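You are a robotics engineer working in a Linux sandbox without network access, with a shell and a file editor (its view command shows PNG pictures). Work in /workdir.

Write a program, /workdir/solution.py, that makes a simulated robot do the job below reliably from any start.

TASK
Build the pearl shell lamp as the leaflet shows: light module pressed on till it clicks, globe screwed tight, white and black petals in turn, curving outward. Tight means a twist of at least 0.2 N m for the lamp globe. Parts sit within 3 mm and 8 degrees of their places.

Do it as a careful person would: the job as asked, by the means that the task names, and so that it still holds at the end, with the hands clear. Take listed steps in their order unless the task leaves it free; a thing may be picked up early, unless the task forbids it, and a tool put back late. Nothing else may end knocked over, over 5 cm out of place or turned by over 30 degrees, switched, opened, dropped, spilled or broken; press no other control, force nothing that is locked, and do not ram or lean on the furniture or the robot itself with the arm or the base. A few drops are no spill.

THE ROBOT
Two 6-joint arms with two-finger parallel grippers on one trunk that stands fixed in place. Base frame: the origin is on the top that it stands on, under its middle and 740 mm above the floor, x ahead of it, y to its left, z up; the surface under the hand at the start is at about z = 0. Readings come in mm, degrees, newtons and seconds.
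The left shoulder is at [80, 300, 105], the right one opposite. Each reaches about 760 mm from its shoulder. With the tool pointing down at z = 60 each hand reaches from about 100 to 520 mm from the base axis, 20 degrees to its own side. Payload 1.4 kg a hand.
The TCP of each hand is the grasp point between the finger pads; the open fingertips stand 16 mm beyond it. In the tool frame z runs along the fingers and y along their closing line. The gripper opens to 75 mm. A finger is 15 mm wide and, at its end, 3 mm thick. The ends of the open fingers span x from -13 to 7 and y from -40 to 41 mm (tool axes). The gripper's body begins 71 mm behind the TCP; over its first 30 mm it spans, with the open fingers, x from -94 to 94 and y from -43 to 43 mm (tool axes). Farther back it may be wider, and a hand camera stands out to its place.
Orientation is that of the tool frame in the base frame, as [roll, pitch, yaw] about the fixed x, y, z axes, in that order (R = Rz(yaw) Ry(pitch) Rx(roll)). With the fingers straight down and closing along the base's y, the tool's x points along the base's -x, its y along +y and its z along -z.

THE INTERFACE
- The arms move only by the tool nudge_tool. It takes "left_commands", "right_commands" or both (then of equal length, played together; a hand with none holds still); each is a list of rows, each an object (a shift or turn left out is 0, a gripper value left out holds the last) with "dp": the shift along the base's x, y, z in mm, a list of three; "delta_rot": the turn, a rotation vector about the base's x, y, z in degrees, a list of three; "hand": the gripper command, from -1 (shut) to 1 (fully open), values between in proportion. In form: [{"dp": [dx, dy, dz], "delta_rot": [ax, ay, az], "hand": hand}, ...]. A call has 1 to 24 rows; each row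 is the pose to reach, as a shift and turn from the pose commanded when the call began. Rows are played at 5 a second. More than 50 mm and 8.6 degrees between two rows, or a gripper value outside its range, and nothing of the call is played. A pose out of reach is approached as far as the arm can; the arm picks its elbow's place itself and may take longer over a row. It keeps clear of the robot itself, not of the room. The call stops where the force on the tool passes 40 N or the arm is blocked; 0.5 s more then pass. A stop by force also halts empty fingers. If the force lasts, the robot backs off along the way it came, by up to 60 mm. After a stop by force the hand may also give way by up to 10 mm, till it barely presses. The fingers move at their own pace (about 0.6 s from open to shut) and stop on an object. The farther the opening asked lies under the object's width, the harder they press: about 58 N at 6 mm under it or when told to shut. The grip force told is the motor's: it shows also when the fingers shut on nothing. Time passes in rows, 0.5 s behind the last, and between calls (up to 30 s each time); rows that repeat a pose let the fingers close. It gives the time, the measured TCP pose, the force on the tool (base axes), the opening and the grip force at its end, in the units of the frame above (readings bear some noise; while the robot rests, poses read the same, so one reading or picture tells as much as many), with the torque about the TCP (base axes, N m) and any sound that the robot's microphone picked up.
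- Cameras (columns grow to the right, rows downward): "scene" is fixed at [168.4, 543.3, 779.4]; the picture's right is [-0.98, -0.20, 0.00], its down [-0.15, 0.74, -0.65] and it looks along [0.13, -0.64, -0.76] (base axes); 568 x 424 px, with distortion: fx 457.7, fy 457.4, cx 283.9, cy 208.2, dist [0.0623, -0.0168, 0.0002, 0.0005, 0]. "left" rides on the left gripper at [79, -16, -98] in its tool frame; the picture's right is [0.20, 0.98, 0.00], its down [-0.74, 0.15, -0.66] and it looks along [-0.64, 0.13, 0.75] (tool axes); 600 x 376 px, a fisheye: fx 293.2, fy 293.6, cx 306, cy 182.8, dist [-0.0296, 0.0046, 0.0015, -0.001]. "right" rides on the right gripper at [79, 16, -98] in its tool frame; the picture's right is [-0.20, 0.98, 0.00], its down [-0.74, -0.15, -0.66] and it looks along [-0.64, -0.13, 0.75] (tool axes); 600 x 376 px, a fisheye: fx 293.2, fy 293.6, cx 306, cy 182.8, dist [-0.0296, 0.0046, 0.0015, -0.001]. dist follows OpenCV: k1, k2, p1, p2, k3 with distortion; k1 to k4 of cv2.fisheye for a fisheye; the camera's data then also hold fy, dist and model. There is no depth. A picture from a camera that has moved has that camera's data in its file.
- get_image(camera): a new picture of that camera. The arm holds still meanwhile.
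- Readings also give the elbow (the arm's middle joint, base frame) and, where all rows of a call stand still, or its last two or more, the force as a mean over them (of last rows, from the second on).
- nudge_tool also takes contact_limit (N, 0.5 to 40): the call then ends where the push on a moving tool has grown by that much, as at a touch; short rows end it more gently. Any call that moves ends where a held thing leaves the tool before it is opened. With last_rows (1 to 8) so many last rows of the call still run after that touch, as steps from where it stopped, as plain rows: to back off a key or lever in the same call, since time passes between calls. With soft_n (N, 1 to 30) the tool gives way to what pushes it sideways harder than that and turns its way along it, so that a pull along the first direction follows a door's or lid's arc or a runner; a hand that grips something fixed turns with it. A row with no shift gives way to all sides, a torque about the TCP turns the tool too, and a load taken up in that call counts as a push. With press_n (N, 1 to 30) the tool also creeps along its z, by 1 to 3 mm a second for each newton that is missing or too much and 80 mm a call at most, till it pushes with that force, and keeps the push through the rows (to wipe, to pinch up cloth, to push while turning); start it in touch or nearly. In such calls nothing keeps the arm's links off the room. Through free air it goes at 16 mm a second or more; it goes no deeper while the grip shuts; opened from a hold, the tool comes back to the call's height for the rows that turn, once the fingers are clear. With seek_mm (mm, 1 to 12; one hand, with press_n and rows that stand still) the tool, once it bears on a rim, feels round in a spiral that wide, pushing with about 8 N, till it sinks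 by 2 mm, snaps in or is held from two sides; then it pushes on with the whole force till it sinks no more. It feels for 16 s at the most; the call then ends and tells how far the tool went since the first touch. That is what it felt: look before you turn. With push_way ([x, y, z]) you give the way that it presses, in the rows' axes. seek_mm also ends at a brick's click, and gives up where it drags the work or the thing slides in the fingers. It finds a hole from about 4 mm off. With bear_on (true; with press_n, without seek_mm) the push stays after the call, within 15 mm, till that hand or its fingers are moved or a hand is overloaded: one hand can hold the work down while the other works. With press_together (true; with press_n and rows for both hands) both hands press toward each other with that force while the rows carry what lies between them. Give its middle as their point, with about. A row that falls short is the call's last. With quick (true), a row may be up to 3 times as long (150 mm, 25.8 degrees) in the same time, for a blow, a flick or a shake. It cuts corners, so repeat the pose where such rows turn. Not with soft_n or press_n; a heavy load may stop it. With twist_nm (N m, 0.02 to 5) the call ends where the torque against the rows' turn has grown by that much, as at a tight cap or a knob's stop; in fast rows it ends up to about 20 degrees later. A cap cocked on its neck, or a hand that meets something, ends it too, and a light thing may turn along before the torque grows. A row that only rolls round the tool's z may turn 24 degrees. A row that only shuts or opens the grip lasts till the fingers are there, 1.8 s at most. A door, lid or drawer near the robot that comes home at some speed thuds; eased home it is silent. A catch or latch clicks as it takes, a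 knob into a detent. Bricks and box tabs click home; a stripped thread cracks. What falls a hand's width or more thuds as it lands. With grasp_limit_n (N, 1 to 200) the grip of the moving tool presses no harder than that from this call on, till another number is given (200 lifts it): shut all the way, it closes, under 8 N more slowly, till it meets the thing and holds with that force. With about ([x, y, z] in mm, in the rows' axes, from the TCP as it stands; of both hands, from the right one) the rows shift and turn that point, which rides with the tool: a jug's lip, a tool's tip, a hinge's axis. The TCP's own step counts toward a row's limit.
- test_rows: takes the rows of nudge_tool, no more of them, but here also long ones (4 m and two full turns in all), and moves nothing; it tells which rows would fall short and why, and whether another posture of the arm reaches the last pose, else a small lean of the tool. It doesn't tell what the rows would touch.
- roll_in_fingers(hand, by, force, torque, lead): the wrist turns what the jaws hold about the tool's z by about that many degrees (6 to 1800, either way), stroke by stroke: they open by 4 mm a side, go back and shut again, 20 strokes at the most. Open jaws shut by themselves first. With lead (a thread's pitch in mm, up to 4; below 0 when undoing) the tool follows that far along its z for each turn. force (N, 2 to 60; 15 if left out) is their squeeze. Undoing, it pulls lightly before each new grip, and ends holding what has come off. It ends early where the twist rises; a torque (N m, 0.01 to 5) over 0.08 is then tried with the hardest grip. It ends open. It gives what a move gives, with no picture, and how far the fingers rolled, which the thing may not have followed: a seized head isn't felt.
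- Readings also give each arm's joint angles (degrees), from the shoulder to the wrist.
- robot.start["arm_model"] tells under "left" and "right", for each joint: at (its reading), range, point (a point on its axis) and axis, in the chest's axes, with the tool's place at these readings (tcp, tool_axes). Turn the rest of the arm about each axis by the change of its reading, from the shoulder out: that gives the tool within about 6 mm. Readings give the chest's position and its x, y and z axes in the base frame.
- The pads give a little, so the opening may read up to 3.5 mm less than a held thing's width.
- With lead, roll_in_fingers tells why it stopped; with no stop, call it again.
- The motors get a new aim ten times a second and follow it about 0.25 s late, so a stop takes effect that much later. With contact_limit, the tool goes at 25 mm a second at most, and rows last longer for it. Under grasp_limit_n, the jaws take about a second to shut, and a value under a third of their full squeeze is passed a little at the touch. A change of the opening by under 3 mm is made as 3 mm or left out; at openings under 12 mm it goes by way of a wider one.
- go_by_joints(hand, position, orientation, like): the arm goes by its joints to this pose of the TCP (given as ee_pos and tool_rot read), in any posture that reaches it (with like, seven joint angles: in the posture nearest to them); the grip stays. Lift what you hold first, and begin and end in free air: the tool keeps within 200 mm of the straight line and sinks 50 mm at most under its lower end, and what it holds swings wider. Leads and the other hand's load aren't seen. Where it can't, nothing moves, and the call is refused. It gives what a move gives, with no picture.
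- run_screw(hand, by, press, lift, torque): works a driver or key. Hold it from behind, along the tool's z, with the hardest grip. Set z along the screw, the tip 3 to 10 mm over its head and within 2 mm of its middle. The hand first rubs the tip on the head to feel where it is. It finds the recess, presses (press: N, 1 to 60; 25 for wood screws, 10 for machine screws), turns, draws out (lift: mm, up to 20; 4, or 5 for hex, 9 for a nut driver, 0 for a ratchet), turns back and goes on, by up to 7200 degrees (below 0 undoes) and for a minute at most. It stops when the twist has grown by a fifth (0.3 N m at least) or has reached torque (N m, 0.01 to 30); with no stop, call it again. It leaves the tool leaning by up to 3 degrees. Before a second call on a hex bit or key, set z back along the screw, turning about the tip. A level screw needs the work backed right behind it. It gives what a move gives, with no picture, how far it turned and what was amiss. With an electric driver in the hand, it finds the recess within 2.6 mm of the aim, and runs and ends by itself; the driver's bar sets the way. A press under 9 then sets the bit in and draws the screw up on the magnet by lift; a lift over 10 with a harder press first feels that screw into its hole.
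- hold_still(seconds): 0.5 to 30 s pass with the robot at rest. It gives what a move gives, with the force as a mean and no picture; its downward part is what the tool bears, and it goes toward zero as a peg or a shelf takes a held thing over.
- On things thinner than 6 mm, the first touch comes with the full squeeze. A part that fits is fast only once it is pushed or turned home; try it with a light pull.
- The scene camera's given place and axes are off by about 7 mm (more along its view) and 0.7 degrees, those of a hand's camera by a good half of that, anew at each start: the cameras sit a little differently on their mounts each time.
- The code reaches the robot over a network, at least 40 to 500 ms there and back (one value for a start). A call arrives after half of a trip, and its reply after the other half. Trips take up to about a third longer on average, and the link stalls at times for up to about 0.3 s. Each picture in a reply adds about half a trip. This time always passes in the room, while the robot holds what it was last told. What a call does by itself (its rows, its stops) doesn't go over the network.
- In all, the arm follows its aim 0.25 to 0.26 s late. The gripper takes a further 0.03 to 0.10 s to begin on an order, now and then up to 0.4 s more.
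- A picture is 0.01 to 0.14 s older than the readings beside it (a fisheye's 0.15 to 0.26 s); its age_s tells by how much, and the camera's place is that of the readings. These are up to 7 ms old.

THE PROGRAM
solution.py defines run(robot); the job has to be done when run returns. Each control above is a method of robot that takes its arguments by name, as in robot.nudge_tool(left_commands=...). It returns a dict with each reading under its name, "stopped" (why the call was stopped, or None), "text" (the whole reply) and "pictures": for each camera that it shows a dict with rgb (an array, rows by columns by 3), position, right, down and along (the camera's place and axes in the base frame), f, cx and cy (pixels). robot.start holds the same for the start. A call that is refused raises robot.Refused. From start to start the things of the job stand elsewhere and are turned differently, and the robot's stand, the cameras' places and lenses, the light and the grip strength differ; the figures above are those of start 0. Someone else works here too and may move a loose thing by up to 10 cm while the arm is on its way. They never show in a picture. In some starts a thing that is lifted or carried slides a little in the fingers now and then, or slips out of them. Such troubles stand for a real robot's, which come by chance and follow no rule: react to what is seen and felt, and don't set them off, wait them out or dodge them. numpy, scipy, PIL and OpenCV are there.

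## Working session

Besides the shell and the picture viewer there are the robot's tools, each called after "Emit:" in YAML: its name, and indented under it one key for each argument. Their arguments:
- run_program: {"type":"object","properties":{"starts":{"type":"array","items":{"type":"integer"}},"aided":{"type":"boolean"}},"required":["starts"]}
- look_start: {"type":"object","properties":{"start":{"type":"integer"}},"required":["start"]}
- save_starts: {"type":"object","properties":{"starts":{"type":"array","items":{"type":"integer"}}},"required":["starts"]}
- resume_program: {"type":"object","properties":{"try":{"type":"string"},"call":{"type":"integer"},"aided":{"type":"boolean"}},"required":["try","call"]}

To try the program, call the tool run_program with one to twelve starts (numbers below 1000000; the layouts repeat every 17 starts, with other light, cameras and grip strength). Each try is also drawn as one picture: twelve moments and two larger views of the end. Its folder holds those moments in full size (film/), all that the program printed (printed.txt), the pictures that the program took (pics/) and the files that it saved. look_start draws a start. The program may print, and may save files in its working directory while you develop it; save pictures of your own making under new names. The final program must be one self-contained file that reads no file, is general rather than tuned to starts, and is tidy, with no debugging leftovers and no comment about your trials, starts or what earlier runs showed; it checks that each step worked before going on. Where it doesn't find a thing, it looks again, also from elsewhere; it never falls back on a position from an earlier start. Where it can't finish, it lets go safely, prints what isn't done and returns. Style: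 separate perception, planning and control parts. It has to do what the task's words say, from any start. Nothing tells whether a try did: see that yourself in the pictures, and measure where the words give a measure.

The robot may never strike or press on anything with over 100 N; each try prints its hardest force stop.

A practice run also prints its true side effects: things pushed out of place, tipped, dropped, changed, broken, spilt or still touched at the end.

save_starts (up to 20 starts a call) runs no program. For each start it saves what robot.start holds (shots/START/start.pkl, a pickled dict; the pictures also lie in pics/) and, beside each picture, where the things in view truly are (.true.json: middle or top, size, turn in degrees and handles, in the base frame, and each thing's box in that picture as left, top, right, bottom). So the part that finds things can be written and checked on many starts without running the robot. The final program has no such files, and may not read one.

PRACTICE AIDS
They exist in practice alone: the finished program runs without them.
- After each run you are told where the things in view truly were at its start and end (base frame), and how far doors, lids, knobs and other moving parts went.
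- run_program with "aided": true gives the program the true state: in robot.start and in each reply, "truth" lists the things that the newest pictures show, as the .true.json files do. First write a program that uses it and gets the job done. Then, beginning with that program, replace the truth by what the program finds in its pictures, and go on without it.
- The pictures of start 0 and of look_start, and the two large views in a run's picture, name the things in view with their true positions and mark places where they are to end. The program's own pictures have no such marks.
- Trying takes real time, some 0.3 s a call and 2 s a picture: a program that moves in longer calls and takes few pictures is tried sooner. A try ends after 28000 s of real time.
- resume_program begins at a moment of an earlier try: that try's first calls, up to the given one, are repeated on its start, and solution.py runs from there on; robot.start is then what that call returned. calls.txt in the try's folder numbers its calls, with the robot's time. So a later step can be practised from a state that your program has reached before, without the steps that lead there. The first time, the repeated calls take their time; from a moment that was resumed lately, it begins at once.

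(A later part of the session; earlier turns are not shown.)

View /workdir/view/a.png

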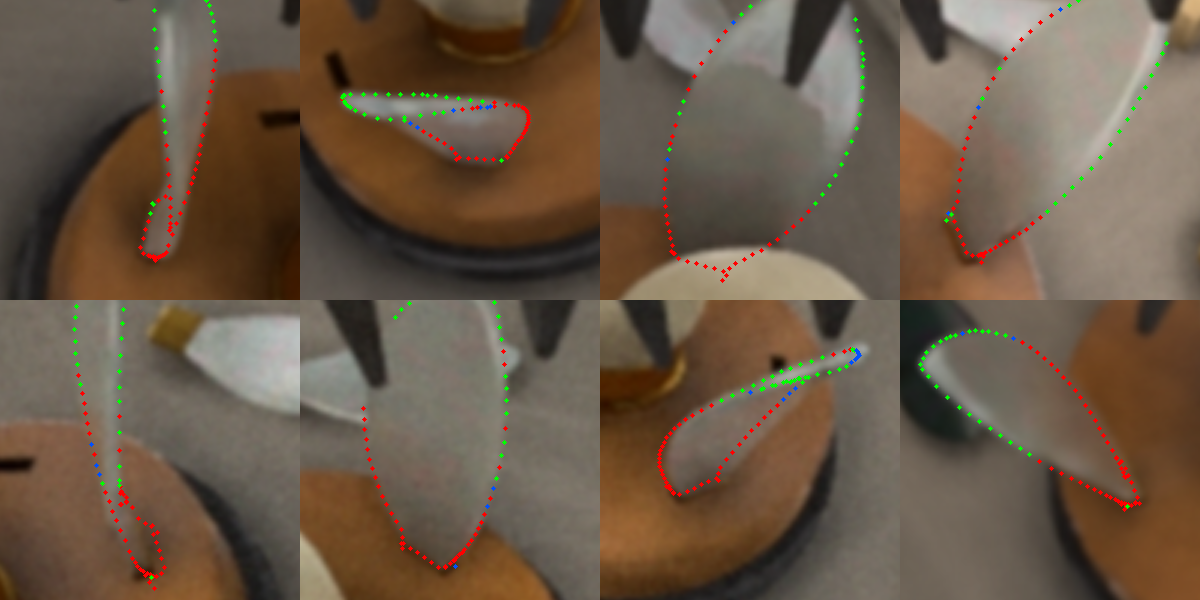

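```bash
cd /workdir; wc -l src/*.py; ls dev runs | head -100
```

```text
   140 src/10_geometry.py
   135 src/15_shapes.py
   364 src/20_vision.py
   393 src/25_world.py
   169 src/30_room.py
   410 src/35_routes.py
   178 src/40_control.py
   411 src/50_job.py
  2200 total
dev:
__pycache__
anch.py
cal.py
cal2.py
cal3.py
cal4.py
cal5.py
cal_30.pkl
cal_49.pkl
collect.py
cover.py
dims.py
dots.py
ds.py
ev.py
exp_insert.py
feas.py
fing.py
globe.py
gmm.py
harvest.py
hull.py
hullplan.pkl
jlog.py
kin.py
lamp.py
led.py
lib.py
mkcal.py
mont.py
o.sh
petal.npy
petdim.py
petfit.py
plan1.py
plan2.py
plan3.py
plan4.py
planhull.py
play.py
prof.py
samples.pkl
selfc.py
selfc2.py
selfc3.py
sheet.py
stiff.py
stiff2.py
stiff3.py
sub.py
t1.py
t2.py
t3.py
t4.py
t5.py
t6.py
truecal.py
truecams.pkl
worlds
wrap.py

runs:
002_start1
003_start7
004_start7
005_start7
006_start13
006_start30
007_start30
008_start30
009_start30
009_start49
010_start30
011_start30
012_start30
013_start30
014_start30
015_start30
016_start30
017_start30
018_start30
019_start30
020_start30
021_start30
022_start30
023_start30
024_start30
025_start30
026_start30
027_start30
028_start30
029_start30
030_start30
031_start30
031_start49
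031_start7
032_start30
033_start30
034_start30
```

```bash
cd /workdir; cat src/00*.py src/10*.py src/15*.py src/20*.py
```

```text
"""Builds the pearl shell lamp: battery, light module, globe, white petals, black petals.

Lengths are in mm and angles in degrees. A pose is a 4 x 4 matrix in the base frame.
The file has five parts: geometry, perception, planning, control and the job itself.
"""
import heapq
import itertools
import re
from collections import Counter
from contextlib import suppress
from dataclasses import dataclass, field
from functools import cached_property, lru_cache, partial

import cv2
import numpy as np
from numpy.linalg import inv, norm
from scipy.linalg import block_diag
from scipy.optimize import least_squares, linear_sum_assignment
from scipy.spatial import cKDTree
from scipy.spatial.distance import cdist
from scipy.spatial.transform import Rotation

# ======================================================================================
# GEOMETRY: poses, the arms' kinematics and the shapes of the things
# ======================================================================================

UP = np.array([0.0, 0.0, 1.0])
SIDES = {"left": 1.0, "right": -1.0}


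def shift(x=0.0, y=0.0, z=0.0):
    """A translation; like turn, it takes arrays and then gives a stack of poses."""
    x, y, z = np.broadcast_arrays(x, y, z)
    pose = np.tile(np.eye(4), x.shape + (1, 1))
    pose[..., :3, 3] = np.stack([x, y, z], -1)
    return pose


def turn(axis, degrees):
    angle = np.radians(degrees)
    i, j = {"x": (1, 2), "y": (2, 0), "z": (0, 1)}[axis]
    pose = np.tile(np.eye(4), np.shape(angle) + (1, 1))
    pose[..., i, i] = pose[..., j, j] = np.cos(angle)
    pose[..., j, i] = np.sin(angle)
    pose[..., i, j] = -np.sin(angle)
    return pose


def make_pose(position, rotation):
    pose = shift(*np.moveaxis(np.asarray(position, float), -1, 0))
    pose[..., :3, :3] = rotation
    return pose


def screw(step):
    """The motion of a six-vector (a shift and a rotation vector), or a stack of them."""
    step = np.asarray(step, float)
    half = Rotation.from_rotvec(step[..., 3:] / 2, degrees=True).as_matrix()
    return make_pose((half @ step[..., :3, None])[..., 0], half @ half)


def unscrew(pose):
    rotation = Rotation.from_matrix(pose[..., :3, :3]).as_rotvec(degrees=True)
    back = Rotation.from_rotvec(-rotation / 2, degrees=True).as_matrix()
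    return np.concatenate([(back @ pose[..., :3, 3:])[..., 0], rotation], -1)


def difference(goal, start):
    """The shift and the turn, both along the base's axes, that take start to goal."""
    rotation = goal[..., :3, :3] @ np.swapaxes(start[..., :3, :3], -1, -2)
    return np.concatenate([goal[..., :3, 3] - start[..., :3, 3],
                           Rotation.from_matrix(rotation).as_rotvec(degrees=True)], -1)


def stepped(pose, step):
    """The reverse of difference."""
    return make_pose(pose[:3, 3] + step[..., :3], screw(step)[..., :3, :3] @ pose[:3, :3])


def apply(pose, points):
    return np.asarray(points, float) @ np.swapaxes(pose[..., :3, :3], -1, -2) + (
        pose[..., None, :3, 3] if pose.ndim > 2 else pose[:3, 3])


def unit(vectors):
    return vectors / np.maximum(norm(vectors, axis=-1, keepdims=True), 1e-9)


def heading(vector):
    return np.degrees(np.arctan2(vector[..., 1], vector[..., 0]))


def angle_between(a, b):
    return np.degrees(np.arccos(np.clip(np.sum(unit(a) * unit(b), -1), -1, 1)))


def wrapped(degrees, period=360.0):
    return (degrees + period / 2) % period - period / 2


JOINT_MIN = np.array([-148.0, -88, 2, -88, 2, -118])
JOINT_MAX = np.array([173.0, 118, 175, 88, 178, 118])
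WRIST_TO_TOOL = shift(166.3, 0, -44) @ turn("y", 90)


def link_poses(side, joints):
    """The frames of the shoulder, the elbow, the forearm's end, the wrist and the tool."""
    q = np.moveaxis(np.asarray(joints, float), -1, 0)
    shoulder = shift(60, 300 * side, 105) @ turn("z", -side * q[0]) @ shift(20) @ turn("y", q[1])
    elbow = shoulder @ shift(z=264) @ turn("y", q[2] - 90)
    forearm = elbow @ shift(245, 0, 60) @ turn("y", q[3])
    wrist = forearm @ shift(74) @ turn("z", side * (q[4] - 90))
    return shoulder, elbow, forearm, wrist, wrist @ turn("x", -side * q[5]) @ WRIST_TO_TOOL


def inverse_kinematics(side, tool):
    """The joint angles for tool poses; NaN where the arm is too short."""
    wrist = tool @ inv(WRIST_TO_TOOL)
    centre = wrist[..., :3, 3] - [60, 300 * side, 105]
    azimuth = heading(centre)
    local = turn("z", -azimuth) @ wrist
    swing = np.degrees(np.arcsin(np.clip(local[..., 1, 0], -1, 1)))
    pitch = (np.degrees(np.arctan2(-local[..., 2, 0], local[..., 0, 0])) + 90) % 360 - 90
    rest = turn("z", -swing) @ turn("y", -pitch) @ local
    roll = np.degrees(np.arctan2(rest[..., 2, 1], rest[..., 1, 1]))
    out = np.hypot(centre[..., 0], centre[..., 1]) - 20 - 74 * np.cos(np.radians(pitch))
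    up = centre[..., 2] + 74 * np.sin(np.radians(pitch))
    upper, lower = 264.0, np.hypot(245, 60)
    cosine = (out ** 2 + up ** 2 - upper ** 2 - lower ** 2) / (2 * upper * lower)
    bend = np.arccos(np.where(abs(cosine) <= 1, cosine, np.nan))
    lean = np.degrees(np.arctan2(out, up) - np.arctan2(lower * np.sin(bend), upper + lower * cosine))
    elbow = np.degrees(bend + np.arctan2(60, 245))
    return np.stack([-side * azimuth, lean, elbow, pitch - lean - elbow + 90, 90 + side * swing, -side * roll], -1)


def joint_margin(joints):
    """How far the joint that is nearest to its limit is from it."""
    return np.nan_to_num(np.minimum(joints - JOINT_MIN, JOINT_MAX - joints).min(-1), nan=-99.0)


def thinned(points, cell):
    return points[np.unique(np.round(points / cell), axis=0, return_index=True)[1]]


class Shape:
    """A closed surface lofted through rings of points, with a material for each band."""

    def __init__(self, rings, materials, spacing=3.0):
        rings = np.asarray(rings, float)
        caps = [np.broadcast_to(ring.mean(0), ring.shape)[None] for ring in (rings[0], rings[-1])]
        grid = np.concatenate([caps[0], rings, caps[1]])
        a, b = grid[:-1], np.roll(grid[:-1], -1, 1)
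        d, c = grid[1:], np.roll(grid[1:], -1, 1)
        bands, around = a.shape[:2]
        self.points = rings.reshape(-1, 3)
        self.middle = (self.points.min(0) + self.points.max(0)) / 2
        self.radius = norm(self.points - self.middle, axis=1).max()
        self.quads = np.stack([a, b, c, d], 2).reshape(-1, 4, 3)
        self.centres = self.quads.mean(1)
        self.normals = unit(np.cross(c - a, d - b)).reshape(-1, 3)
        self.materials = np.repeat(materials, around)
        face = np.arange(bands * around).reshape(bands, around)
        edges = [(a[1:-1], d[1:-1], face[1:-1], np.roll(face, 1, 1)[1:-1]), (a[1:], b[1:], face[1:], face[:-1])]
        start, end, one, other = (np.concatenate([e[k].reshape((-1,) + e[k].shape[2:]) for e in edges])
                                  for k in range(4))
        counts = np.maximum(np.round(norm(end - start, axis=1) / spacing), 1).astype(int)
        edge = np.repeat(np.arange(len(counts)), counts)
        along = np.concatenate([(np.arange(n) + 0.5) / n for n in counts])[:, None]
        self.edge_points = start[edge] + along * (end - start)[edge]
        self.edge_steps = (end - start)[edge] / counts[edge, None]
        self.edge_faces = np.stack([one[edge], other[edge]], 1)

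    @cached_property
    def skin(self):
        """Points all over the surface, about 3 mm apart."""
        points = []
        for a, b, c, d in self.quads:
            u, v = (np.linspace(0, 1, int(max(norm(p - q), norm(r - s)) / 2.5) + 2)
                    for p, q, r, s in ((a, b, c, d), (a, d, b, c)))
            u, v = (grid.reshape(-1, 1) for grid in np.meshgrid(u, v))
            points.append((a * (1 - u) + b * u) * (1 - v) + (d * (1 - u) + c * u) * v)
        return thinned(np.concatenate(points), 3.0)

    def facing(self, eye):
        return np.sum(self.normals * (eye - self.centres), 1) > 0

    def hides(self, eye, points):
        """Which points lie behind this shape when seen from the eye (all in its own frame)."""
        front = self.facing(eye)
        corners = self.quads[front] - eye
        rays = points - eye
        within = np.ones((len(points), len(corners)), bool)
        for k in range(4):
            within &= rays @ np.cross(corners[:, k], corners[:, (k + 1) % 4]).T <= 0
        depth = np.sum(self.normals[front] * (self.centres[front] - eye), 1)
        return (within & ((rays - 1.5 * unit(rays)) @ self.normals[front].T < depth)).any(1)

    def outline(self, eye):
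        """The visible points on the silhouette and on the borders between materials.

        Gives the points, the steps along the edge, the way out of the material, and the material.
        """
        faces = self.edge_faces
        front = self.facing(eye)[faces]
        border = front.all(1) & (self.materials[faces[:, 0]] != self.materials[faces[:, 1]])
        chosen = (front[:, 0] != front[:, 1]) | border
        faces, front, border = faces[chosen], front[chosen], border[chosen]
        first = np.where(border, self.materials[faces[:, 0]] < self.materials[faces[:, 1]], front[:, 0])
        inner, outer = np.where(first, faces.T, faces.T[::-1])
        points, steps = self.edge_points[chosen], self.edge_steps[chosen]
        away = np.where(border[:, None], self.centres[outer] - self.centres[inner],
                        self.normals[inner] + self.normals[outer])
        outward = unit(np.cross(steps, points - eye))
        outward *= np.sign(np.sum(outward * away, 1))[:, None]
        seen = ~self.hides(eye, points + 0.3 * outward) & (self.materials[inner] != TABLE)
        return points[seen], steps[seen], outward[seen], self.materials[inner][seen]


BRASS, BLUE, ORANGE, CREAM, WHITE, PEARL, TEAL, WOOD, DARK, TABLE = range(10)


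def turned_shape(profile, materials, around=32, spacing=3.0):
    """A body of revolution about z from (radius, height) pairs."""
    angles = np.arange(around) * 2 * np.pi / around
    return Shape([np.c_[r * np.cos(angles), r * np.sin(angles), np.full(around, z)] for r, z in profile],
                 materials, spacing)


def oblong(x0, x1, y0, y1, z):
    return [(x0, y0, z), (x1, y0, z), (x1, y1, z), (x0, y1, z)]



PETAL_SECTIONS = np.array([  # height above the tab's end, half width, offset toward the hollow side
    [16.2, 8.2, 0.1], [22.3, 11.0, 0.2], [28.3, 13.6, 0.4], [34.4, 15.9, 1.1], [40.4, 17.8, 2.1],
    [46.4, 19.2, 3.4], [52.6, 20.2, 5.0], [59.0, 20.8, 6.9], [65.3, 20.9, 9.3], [71.6, 20.3, 12.2],
    [77.9, 18.5, 15.4], [84.4, 15.7, 19.1], [90.3, 11.5, 23.3], [93.3, 8.7, 25.8], [95.7, 5.8, 27.6],
    [98.1, 1.6, 29.4]])
FINGER_SECTIONS = np.array([  # tool z; x of back and front; y of inner back, inner front, outer front, outer back
    [-65.0, -98.0, 6.5, 3.0, -1.0, 27.0, 14.0], [-40.0, -58.0, 6.2, 3.4, -0.8, 19.3, 10.0],
    [-10.7, -29.0, 5.7, 0.9, 1.1, 7.7, 6.0], [4.7, -17.3, 5.8, 0.6, -0.2, 5.1, 4.0],
    [16.0, -5.4, 5.7, 0.3, 0.3, 3.0, 3.0]])


def petal_shape(material):
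    """z runs from the end of the brass tab to the tip, y points to the hollow side."""
    def ring(z, half, y, edge, middle):
        return [(-half, y - edge, z), (0, y - middle, z), (half, y - edge, z),
                (half, y + edge, z), (0, y + middle, z), (-half, y + edge, z)]

    tab = [ring(z, 7.7, 0, 2.4, 2.4) for z in (0, 15.8)]
    blade = [ring(z, half, y, 0.3, min(1.7, half / 2)) for z, half, y in PETAL_SECTIONS]
    return Shape(tab + blade, [BRASS] * 2 + [material] * (len(blade) + 1))


def finger_shapes(gap):
    rings = np.array([[(back, a, z), (front, b, z), (front, c, z), (back, d, z)]
                      for z, back, front, a, b, c, d in FINGER_SECTIONS]) + [0, gap / 2, 0]
    return [Shape(r, [DARK] * 6) for r in (rings, rings[:, ::-1] * [1, -1, 1])]


BASE_TOP, SOCKET_TOP, SLOT_RING, TAB_DEPTH = 40.0, 62.0, 60.0, 14.0
LIGHT_RING, LIGHT_HEIGHT = 9.9, 24.5
SHAPES = {
    "base": turned_shape([(85.8, 0), (85.8, 18), (79.4, 18), (79.4, 39.4), (27, 40), (27, 43.5), (20.6, 43.5),
                          (20.6, 61)],
                         [DARK] * 3 + [ORANGE] * 2 + [BRASS] * 4, around=48, spacing=6.0),
    "battery": turned_shape([(13.9, z) for z in (0, 32.5, 36.5, 40)], [BLUE, BLUE, WHITE, BLUE, BLUE]),
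    "module": turned_shape([(18.5, 0), (18.5, 24)], [TABLE, TABLE, WHITE]),
    "globe": turned_shape([(24.5, 0), (24.5, 14), (27.8, 20), (29.2, 26), (29.2, 54), (26, 62), (21.7, 70), (16, 75),
                           (1, 78)], [BRASS] * 2 + [CREAM] * 8),
    "white petal": petal_shape(PEARL),
    "black petal": petal_shape(TEAL),
    "rack": Shape([oblong(-110, 110, -20, 20, z) for z in (0, 18)], [WOOD] * 3, spacing=5.0),
}


# ======================================================================================
# PERCEPTION: colours, outlines, the arms' true poses and where the things are
# ======================================================================================

SWATCHES = np.array([  # material; log brightness, red/green and blue/green beside the table's; their spreads
    (BRASS, 0.15, 0.120, -0.420, 0.20, 0.030, 0.090), (BRASS, -0.31, 0.195, -0.700, 0.30, 0.032, 0.140),
    (BRASS, -0.73, 0.273, -0.945, 0.20, 0.040, 0.140), (BRASS, -1.35, 0.520, -1.020, 0.24, 0.110, 0.230),
    (BLUE, -0.23, -0.177, 0.309, 0.30, 0.051, 0.060), (BLUE, -0.51, -0.343, 0.476, 0.32, 0.058, 0.050),
    (BLUE, -0.57, -0.519, 0.589, 0.30, 0.066, 0.040),
    (ORANGE, 0.13, 0.151, -0.048, 0.17, 0.041, 0.048), (ORANGE, -0.10, 0.245, -0.187, 0.17, 0.025, 0.050),
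    (ORANGE, -0.28, 0.305, -0.353, 0.20, 0.022, 0.065), (ORANGE, -0.45, 0.356, -0.546, 0.22, 0.024, 0.070),
    (CREAM, 0.34, 0.009, -0.090, 0.14, 0.011, 0.023), (CREAM, 0.08, 0.037, -0.138, 0.22, 0.015, 0.027),
    (WHITE, 0.43, -0.030, 0.040, 0.12, 0.012, 0.024), (WHITE, 0.40, -0.012, -0.010, 0.11, 0.014, 0.035),
    (PEARL, 0.53, -0.074, 0.103, 0.13, 0.020, 0.016), (PEARL, 0.27, -0.062, 0.066, 0.16, 0.028, 0.022),
    (PEARL, 0.00, -0.060, 0.065, 0.16, 0.022, 0.022),
    (TEAL, -0.42, -0.135, 0.116, 0.22, 0.041, 0.053), (TEAL, -0.88, -0.240, 0.110, 0.20, 0.046, 0.040),
    (TEAL, -0.95, -0.150, 0.190, 0.17, 0.044, 0.040), (TEAL, -1.05, -0.357, 0.048, 0.18, 0.079, 0.040),
    (WOOD, 0.19, 0.099, -0.231, 0.15, 0.012, 0.022), (WOOD, 0.07, 0.082, -0.189, 0.30, 0.012, 0.021),
    (WOOD, -0.39, 0.126, -0.281, 0.20, 0.016, 0.036),
    (DARK, -0.85, -0.044, 0.093, 0.25, 0.024, 0.032), (DARK, -1.20, -0.011, 0.052, 0.28, 0.032, 0.040),
    (TABLE, 0.00, 0.000, 0.000, 0.10, 0.010, 0.014), (TABLE, -0.25, 0.005, -0.008, 0.22, 0.016, 0.022)],
    np.float32)
STRANGE_COLOUR = 1.0  # the likelihood of a colour that belongs to no known material


def beliefs(colours, favoured=None):
    """For each colour, the chance of each material; a favoured one gets the benefit of the doubt."""
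    mean, weight = SWATCHES[:, 1:4], SWATCHES[:, 4:] ** -2
    flat = colours.reshape(-1, 3)
    distance = flat ** 2 @ weight.T - 2 * flat @ (mean * weight).T + np.sum(mean ** 2 * weight, 1)
< truncated lines 308-351 >
..., :2] / radius * angle * np.polyval(self.bend, angle ** 2)

    def rays(self, pixels):
        flat = (pixels - self.centre) / self.focal
        angle = bent = np.maximum(norm(flat, axis=-1, keepdims=True), 1e-9)
        for _ in range(5):
            angle = bent / np.polyval(self.bend, angle ** 2)
        return np.concatenate([flat / bent * np.sin(angle), np.cos(angle)], -1)


class ArmModel:
    """Where a hand and its camera truly are for given joint readings.

    The unknowns are six joint offsets, a shift of the arm, the sag of three joints and the camera's mount.
    """

    EXPECTED = np.r_[0, -0.1, -0.45, 0, 0, 0, 2.3, 0, 3.5, 0.85, 0.75, 0.1, 0, 0, 0, -0.3, 0.1, 0]
    SPREAD = np.r_[0.5, 0.4, 0.5, 2.5, 1.8, 3.5, 1.8, 1.5, 1.5, 0.25, 0.35, 0.3, 4, 4, 4, 0.3, 0.3, 0.3]
    MOUNT = np.array([78.5, -16.3, -97.7])

    def __init__(self, side, start):
        self.side, self.sign = side, SIDES[side]
        self.camera = Camera(start["pictures"][side])
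        self.told_mount = inv(read_pose(start, side)) @ picture_pose(start["pictures"][side])
        self.start_joints = inverse_kinematics(self.sign, read_pose(start, side))
        self.values = self.EXPECTED.copy()

    @property
    def mount(self):
        return make_pose(self.MOUNT * [1, self.sign, 1], self.told_mount[:3, :3]) @ screw(self.values[12:])

    def errors(self, joints):
        """True joint angles minus their readings."""
        lean, forearm, hand = (np.radians(np.sum(joints[..., 1:k], -1)) for k in (2, 3, 4))
        wrist = np.sin(hand)
        elbow = 0.7 * np.sin(forearm - 0.24) + 0.3 * wrist
        shoulder = 0.6 * (np.sin(lean) + elbow)
        sag = np.stack([shoulder, elbow, wrist], -1) * self.values[9:12]
        return self.values[:6] + np.concatenate([0 * sag[..., :1], sag, 0 * sag[..., :2]], -1)

    @property
    def origin(self):
        """The arm's shift; where the arm starts, its readings put the tool about right."""
        read, true = link_poses(self.sign, self.start_joints + [0 * self.values[:6], self.values[:6]])[-1][:, :3, 3]
        return shift(*(self.values[6:9] + read - true))

    def links(self, joints):
        origin = self.origin
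        return [origin @ pose for pose in link_poses(self.sign, joints + self.errors(joints))]

    def tool(self, joints):
        return self.links(joints)[-1]

    def joints_for(self, tool):
        joints = inverse_kinematics(self.sign, inv(self.origin) @ tool)
        return joints - self.errors(joints - self.errors(joints))


class View:
    """One picture of a hand's camera."""

    def __init__(self, arm, picture, gap):
        self.arm, self.camera, self.gap = arm, arm.camera, gap
        self.rgb = cv2.GaussianBlur(np.ascontiguousarray(picture["rgb"]), (0, 0), 0.7)
        self.joints = inverse_kinematics(arm.sign, picture_pose(picture) @ inv(arm.told_mount))
        self.free = self.camera.field.copy()

    @property
    def pose(self):
        return self.arm.tool(self.joints) @ self.arm.mount

    def mask_fingers(self):
        between = np.linspace(0, 1, 5)[:, None, None]
        cover = np.zeros_like(self.free)
        for finger in finger_shapes(self.gap):
            rings = apply(inv(self.arm.mount), finger.points).reshape(-1, 4, 3)
            for upper, lower in zip(rings, rings[1:]):
                pixels = self.camera.project(upper + between * (lower - upper)).reshape(-1, 2)
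                cv2.fillConvexPoly(cover, cv2.convexHull(np.round(pixels).astype(np.int32)), 255)
        self.free[cv2.dilate(cover, np.ones((5, 5), np.uint8)) > 0] = 0

    def even_light(self):
        """Takes out shade and bright patches, going by the table around each place."""
        colours = self.colours(self.rgb[2::4, 2::4])
        table = (norm(colours[..., 1:], axis=2) < 0.035) & (abs(colours[..., 0] + 0.15) < 0.45)
        table = (table & (self.free[2::4, 2::4] > 0)).astype(np.float32)
        shade = cv2.GaussianBlur(table * colours[..., 0], (0, 0), 7) / (cv2.GaussianBlur(table, (0, 0), 7) + 0.05)
        gain = np.exp(-cv2.resize(shade, self.rgb.shape[1::-1]))[..., None]
        self.rgb = np.clip((self.rgb + np.float32(8)) * gain - 7.5, 0, 255).astype(np.uint8)

    def colours(self, rgb):
        return log_colours(rgb) - self.camera.table_colour

    def on_plane(self, rays, height):
        """Where rays of this camera meet a level plane; far away for those that don't."""
        pose = self.pose
        rays = rays @ pose[:3, :3].T
        return pose[:3, 3] + rays * (height - pose[2, 3]) / np.minimum(rays[..., 2:], -1e-3)

    def shows(self, points):
        """Which of these points, given in the camera's frame, are in the picture and clear of the hand."""
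        return sample(self.free, self.camera.project(points)[None])[0] == 255

    @cached_property
    def slots(self):
        """The rays to dark marks on an orange ground."""
        red = self.rgb[..., 0].astype(np.float32)
        ground = cv2.morphologyEx(red, cv2.MORPH_CLOSE, np.ones((19, 19), np.uint8))
        count, labels, boxes, _ = cv2.connectedComponentsWithStats((red < 0.6 * ground).astype(np.uint8))
        marks = []
        for label, (left, top, width, height, area) in enumerate(boxes):
            window = np.s_[top - 4:top + height + 4, left - 4:left + width + 4]
            if not 8 <= area <= 900 or min(left, top) < 4 or self.free[window].min() == 0:
                continue
            near, gap, far = (cv2.dilate((labels[window] == label).astype(np.uint8), np.ones((k, k), np.uint8)) > 0
                              for k in (3, 5, 7))
            around = self.colours(self.rgb[window][far & ~gap])
            if np.mean(beliefs(around)[:, ORANGE] > 0.3) < 0.75:
                continue
            light, dark = np.median(red[window][far & ~gap]), np.percentile(red[window][labels[window] == label], 40)
            weight = np.clip(((light - red[window]) / max(light - dark, 1) - 0.2) / 0.6, 0, 1) * near
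            rows, columns = np.indices(weight.shape)
            marks.append(np.array([np.sum(weight * columns), np.sum(weight * rows)]) / weight.sum()
                         + [left - 4, top - 4])
        return self.camera.rays(np.reshape(marks, (-1, 2)))

    @cached_property
    def lights(self):
        """The rays to small yellow marks."""
        _, red, blue = np.moveaxis(self.colours(self.rgb), -1, 0)
        yellow = (blue < -0.4) & (red < 0.05 - 0.2 * blue) & (self.free > 0)
        _, _, boxes, centres = cv2.connectedComponentsWithStats(yellow.astype(np.uint8))
        return self.camera.rays(centres[(boxes[:, 4] > 6) & (boxes[:, 4] < 200)])


def learn_table_colour(views):
    """Sets the colour that a camera's pictures are compared with."""
    colours = []
    for view in views:
        x, y, _ = np.moveaxis(view.on_plane(view.camera.grid[::4, ::4], 0), -1, 0)
        table = (view.free[::4, ::4] > 0) & (x > 80) & (x < 470) & (abs(y) < 500)
        colours.append(log_colours(view.rgb[::4, ::4][table]))
    colours, camera = np.concatenate(colours), views[0].camera
    for width in (0.2, 0.07):
        alike = norm((colours - camera.table_colour) * [0.2, 1, 1], axis=1) < width
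        if alike.any():
            camera.table_colour = np.median(colours[alike], 0)


# ---- fitting a shape's outline in one picture ----

def covariance(spreads, frame):
    """The covariance of a thing's pose, from spreads along and about the axes of a frame within the thing."""
    rotation = frame[:3, :3]
    lever = np.cross(frame[:3, 3], rotation.T).T * np.pi / 180
    carry = np.block([[rotation, lever], [np.zeros((3, 3)), rotation]]) * spreads
    return carry @ carry.T


def find_edges(view, pixels, normals, materials, reach):
    """How far along each normal its material ends, and how clear that is (0 to 1)."""
    offsets = np.arange(-np.ceil(reach) - 3.5, np.ceil(reach) + 3.6, 0.5)
    track = pixels[:, None] + offsets[:, None] * normals[:, None]
    colours = view.colours(sample(view.rgb, track))
    belief = np.take_along_axis(beliefs(colours, materials[:, None]), materials[:, None, None], 2)[..., 0]
    total = np.cumsum(np.pad(belief, ((0, 0), (1, 0))), 1)
    mean = (total[:, 5:] - total[:, :-5]) / 5
    drop = np.maximum(mean[:, :-8] - mean[:, 8:], 0)
    change = (colours[:, 8:-4] - colours[:, 4:-8]) * [1, 2, 2]
    contrast = norm(change * np.exp(colours[:, 6:-6, :1]), axis=2)
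    free = cv2.erode(sample(view.free, track), np.ones((1, 7), np.uint8))[:, 6:-6] == 255
    offsets = offsets[6:-6]
    best = 1 + np.argmax((drop * np.sqrt(contrast) * free * np.exp(-0.5 * (offsets / reach) ** 2))[:, 1:-1], 1)
    rows = np.arange(len(best))
    before, peak, after = (np.sqrt(drop[rows, best + k]) * contrast[rows, best + k] for k in (-1, 0, 1))
    fine = np.clip(0.25 * (before - after) / np.minimum(before - 2 * peak + after, -1e-6), -0.4, 0.4)
    return offsets[best] + fine, np.clip(2.5 * drop[rows, best] - 0.4, 0, 1) * free[rows, best]


@dataclass(eq=False)
class Sighting:
    """What one picture tells of a thing's pose in the camera's frame."""

    arm: ArmModel
    joints: np.ndarray
    pose: np.ndarray
    weights: np.ndarray = field(default_factory=lambda: np.zeros((6, 6)))
    offset: np.ndarray = field(default_factory=lambda: np.zeros(6))
    seen: float = 0.0  # the share of the outline that is in view
    match: float = 0.0  # the share of that which was found
    marks: int = 0  # how many of the base's slots or of the module's lights were found

    @property
    def quality(self):
        return max(self.match * min(self.seen / 0.25, 1), min(self.marks / 5, 1))

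    @property
    def good(self):
        return self.quality > 0.5


def outline_terms(view, shape, pose, reach, others):
    """Points of the outline, the ways out of it, how far out the edges were found, and how clearly."""
    points, steps, outward, materials = shape.outline(inv(pose)[:3, 3])
    if len(points) < 8:
        return None
    visible = view.shows(apply(pose, points))
    for other, other_pose in others:
        visible &= ~other.hides(inv(other_pose)[:3, 3], apply(inv(other_pose) @ pose, points))
    if visible.sum() < 8:
        return None
    points, steps, outward, materials = points[visible], steps[visible], outward[visible], materials[visible]
    placed = apply(pose, points)
    pixels = view.camera.project(placed)
    normals = unit(view.camera.project(apply(pose, points + 0.1 * outward)) - pixels)
    offsets, clarity = find_edges(view, pixels, normals, materials, reach)
    found = view.camera.rays(pixels + offsets[:, None] * normals) @ pose[:3, :3]
    misses = view.camera.focal[0] * np.sum(outward * (found - unit(placed) @ pose[:3, :3]), 1)
    lengths = norm(view.camera.project(apply(pose, points + steps)) - pixels, axis=1)
    return points, outward, misses, clarity, np.minimum(lengths / 5, 1), visible.mean()


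def slot_terms(view, pose, reach):
    """The same for the middles of the base's slots, with two ways for each."""
    points = apply(turn("z", np.arange(6) * 60.0), [[SLOT_RING, 0, BASE_TOP]])[:, 0]
    rays, found = unit(points - inv(pose)[:3, 3]), view.slots @ pose[:3, :3]
    terms = []
    for point, ray in zip(points, rays):
        misses = view.camera.focal[0] * (found - ray)
        if len(found) and norm(misses, axis=1).min() < reach:
            across = unit(np.cross(ray, UP))
            terms += [np.r_[point, way, way @ misses[norm(misses, axis=1).argmin()]]
                      for way in (across, np.cross(ray, across))]
    terms = np.reshape(terms, (-1, 7))
    return terms[:, :3], terms[:, 3:6], terms[:, 6]


def light_terms(view, pose, reach):
    """The same for the ring of lights on the module's top, with one way for each."""
    eye, found = inv(pose)[:3, 3], view.lights @ pose[:3, :3]
    outward = unit((eye + found * (LIGHT_HEIGHT - eye[2]) / np.minimum(found[:, 2:], -0.1)) * [1, 1, 0])
    points = LIGHT_RING * outward + LIGHT_HEIGHT * UP
    ways, misses = unit(np.cross(np.cross(UP, outward), points - eye)), found - unit(points - eye)
    near = (view.camera.focal[0] * norm(misses, axis=1) < reach) & (found[:, 2] < -0.1)
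    return points[near], ways[near], view.camera.focal[0] * np.sum(ways * misses, 1)[near]


MARK_TERMS = {SHAPES["base"]: slot_terms, SHAPES["module"]: light_terms}


def sight(view, shape, expected, doubt, others=(), wobble=(0.4, 0.12)):
    """Fits a shape near its expected pose in the camera's frame; doubt is that pose's covariance."""
    sighting = Sighting(view.arm, view.joints, expected)
    focal, eye = view.camera.focal[0], inv(expected)
    moves = np.c_[np.tile(np.eye(3), (2, 1)), np.cross(shape.points[[0, -1], None], np.eye(3)).reshape(6, 3) / 57.3]
    spread = np.sqrt(np.max(np.sum(moves @ doubt * moves, 1)))
    reach = np.clip(1.5 * spread * focal / norm(shape.middle - eye[:3, 3]), 3, 16)
    prior = inv(doubt)
    for reach in [r for r in reach * 0.65 ** np.arange(5) if r > 2.8] + [2.5, 2.5]:
        pose = sighting.pose
        terms = outline_terms(view, shape, pose, reach, others)
        if terms is None:
            return Sighting(view.arm, view.joints, expected)
        points, ways, misses, clarity, share, sighting.seen = terms
        sighting.match = np.average((clarity > 0.3) & (abs(misses) < 1.5), weights=share + 1e-6)
        weights, swell = clarity * share / 0.7 ** 2, np.ones(len(points))
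        if shape in MARK_TERMS:
            more = MARK_TERMS[shape](view, pose, reach + 1.5)
            points, ways, misses = (np.concatenate(pair) for pair in zip((points, ways, misses), more))
            sighting.marks = len(np.unique(more[0], axis=0))
            weights = np.r_[weights / (1 + min(sighting.marks, 5)), np.full(len(more[0]), 25.0)]
            swell = np.r_[swell, 0 * more[2]]
        scale = focal / norm(apply(pose, points), axis=1)[:, None]
        slopes = np.c_[ways * scale, np.cross(points, ways) * scale * np.pi / 180, swell]
        pull = np.r_[prior @ unscrew(inv(pose) @ expected), 0]
        stiffness = block_diag(prior, 1 / 0.45 ** 2)
        step = np.zeros(7)
        for width in (reach, reach / 2, reach / 3):
            weighted = slopes.T * weights / (1 + ((misses - slopes @ step) / width) ** 2) ** 2
            step = np.linalg.solve(weighted @ slopes + stiffness, weighted @ misses + pull)
        sighting.pose = pose @ screw(step[:6])
    information, slope = weighted @ slopes, weighted @ (misses - slopes[:, :6] @ step[:6])
    share = information[:6, 6] / (information[6, 6] + stiffness[6, 6])
    information, slope = information[:6, :6] - np.outer(share, information[6, :6]), slope[:6] - share * slope[6]
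    blur = inv(np.eye(6) + information @ covariance(np.repeat(wobble, 3), eye))
    values, axes = np.linalg.eigh((blur @ information + (blur @ information).T) / 2)
    roots = np.sqrt(np.maximum(values, 1e-6))
    sighting.weights, sighting.offset = (axes * roots).T, axes.T @ blur @ slope / roots * (values > 1e-6)
    return sightingcat: 'src/00*.py': No such file or directory
```

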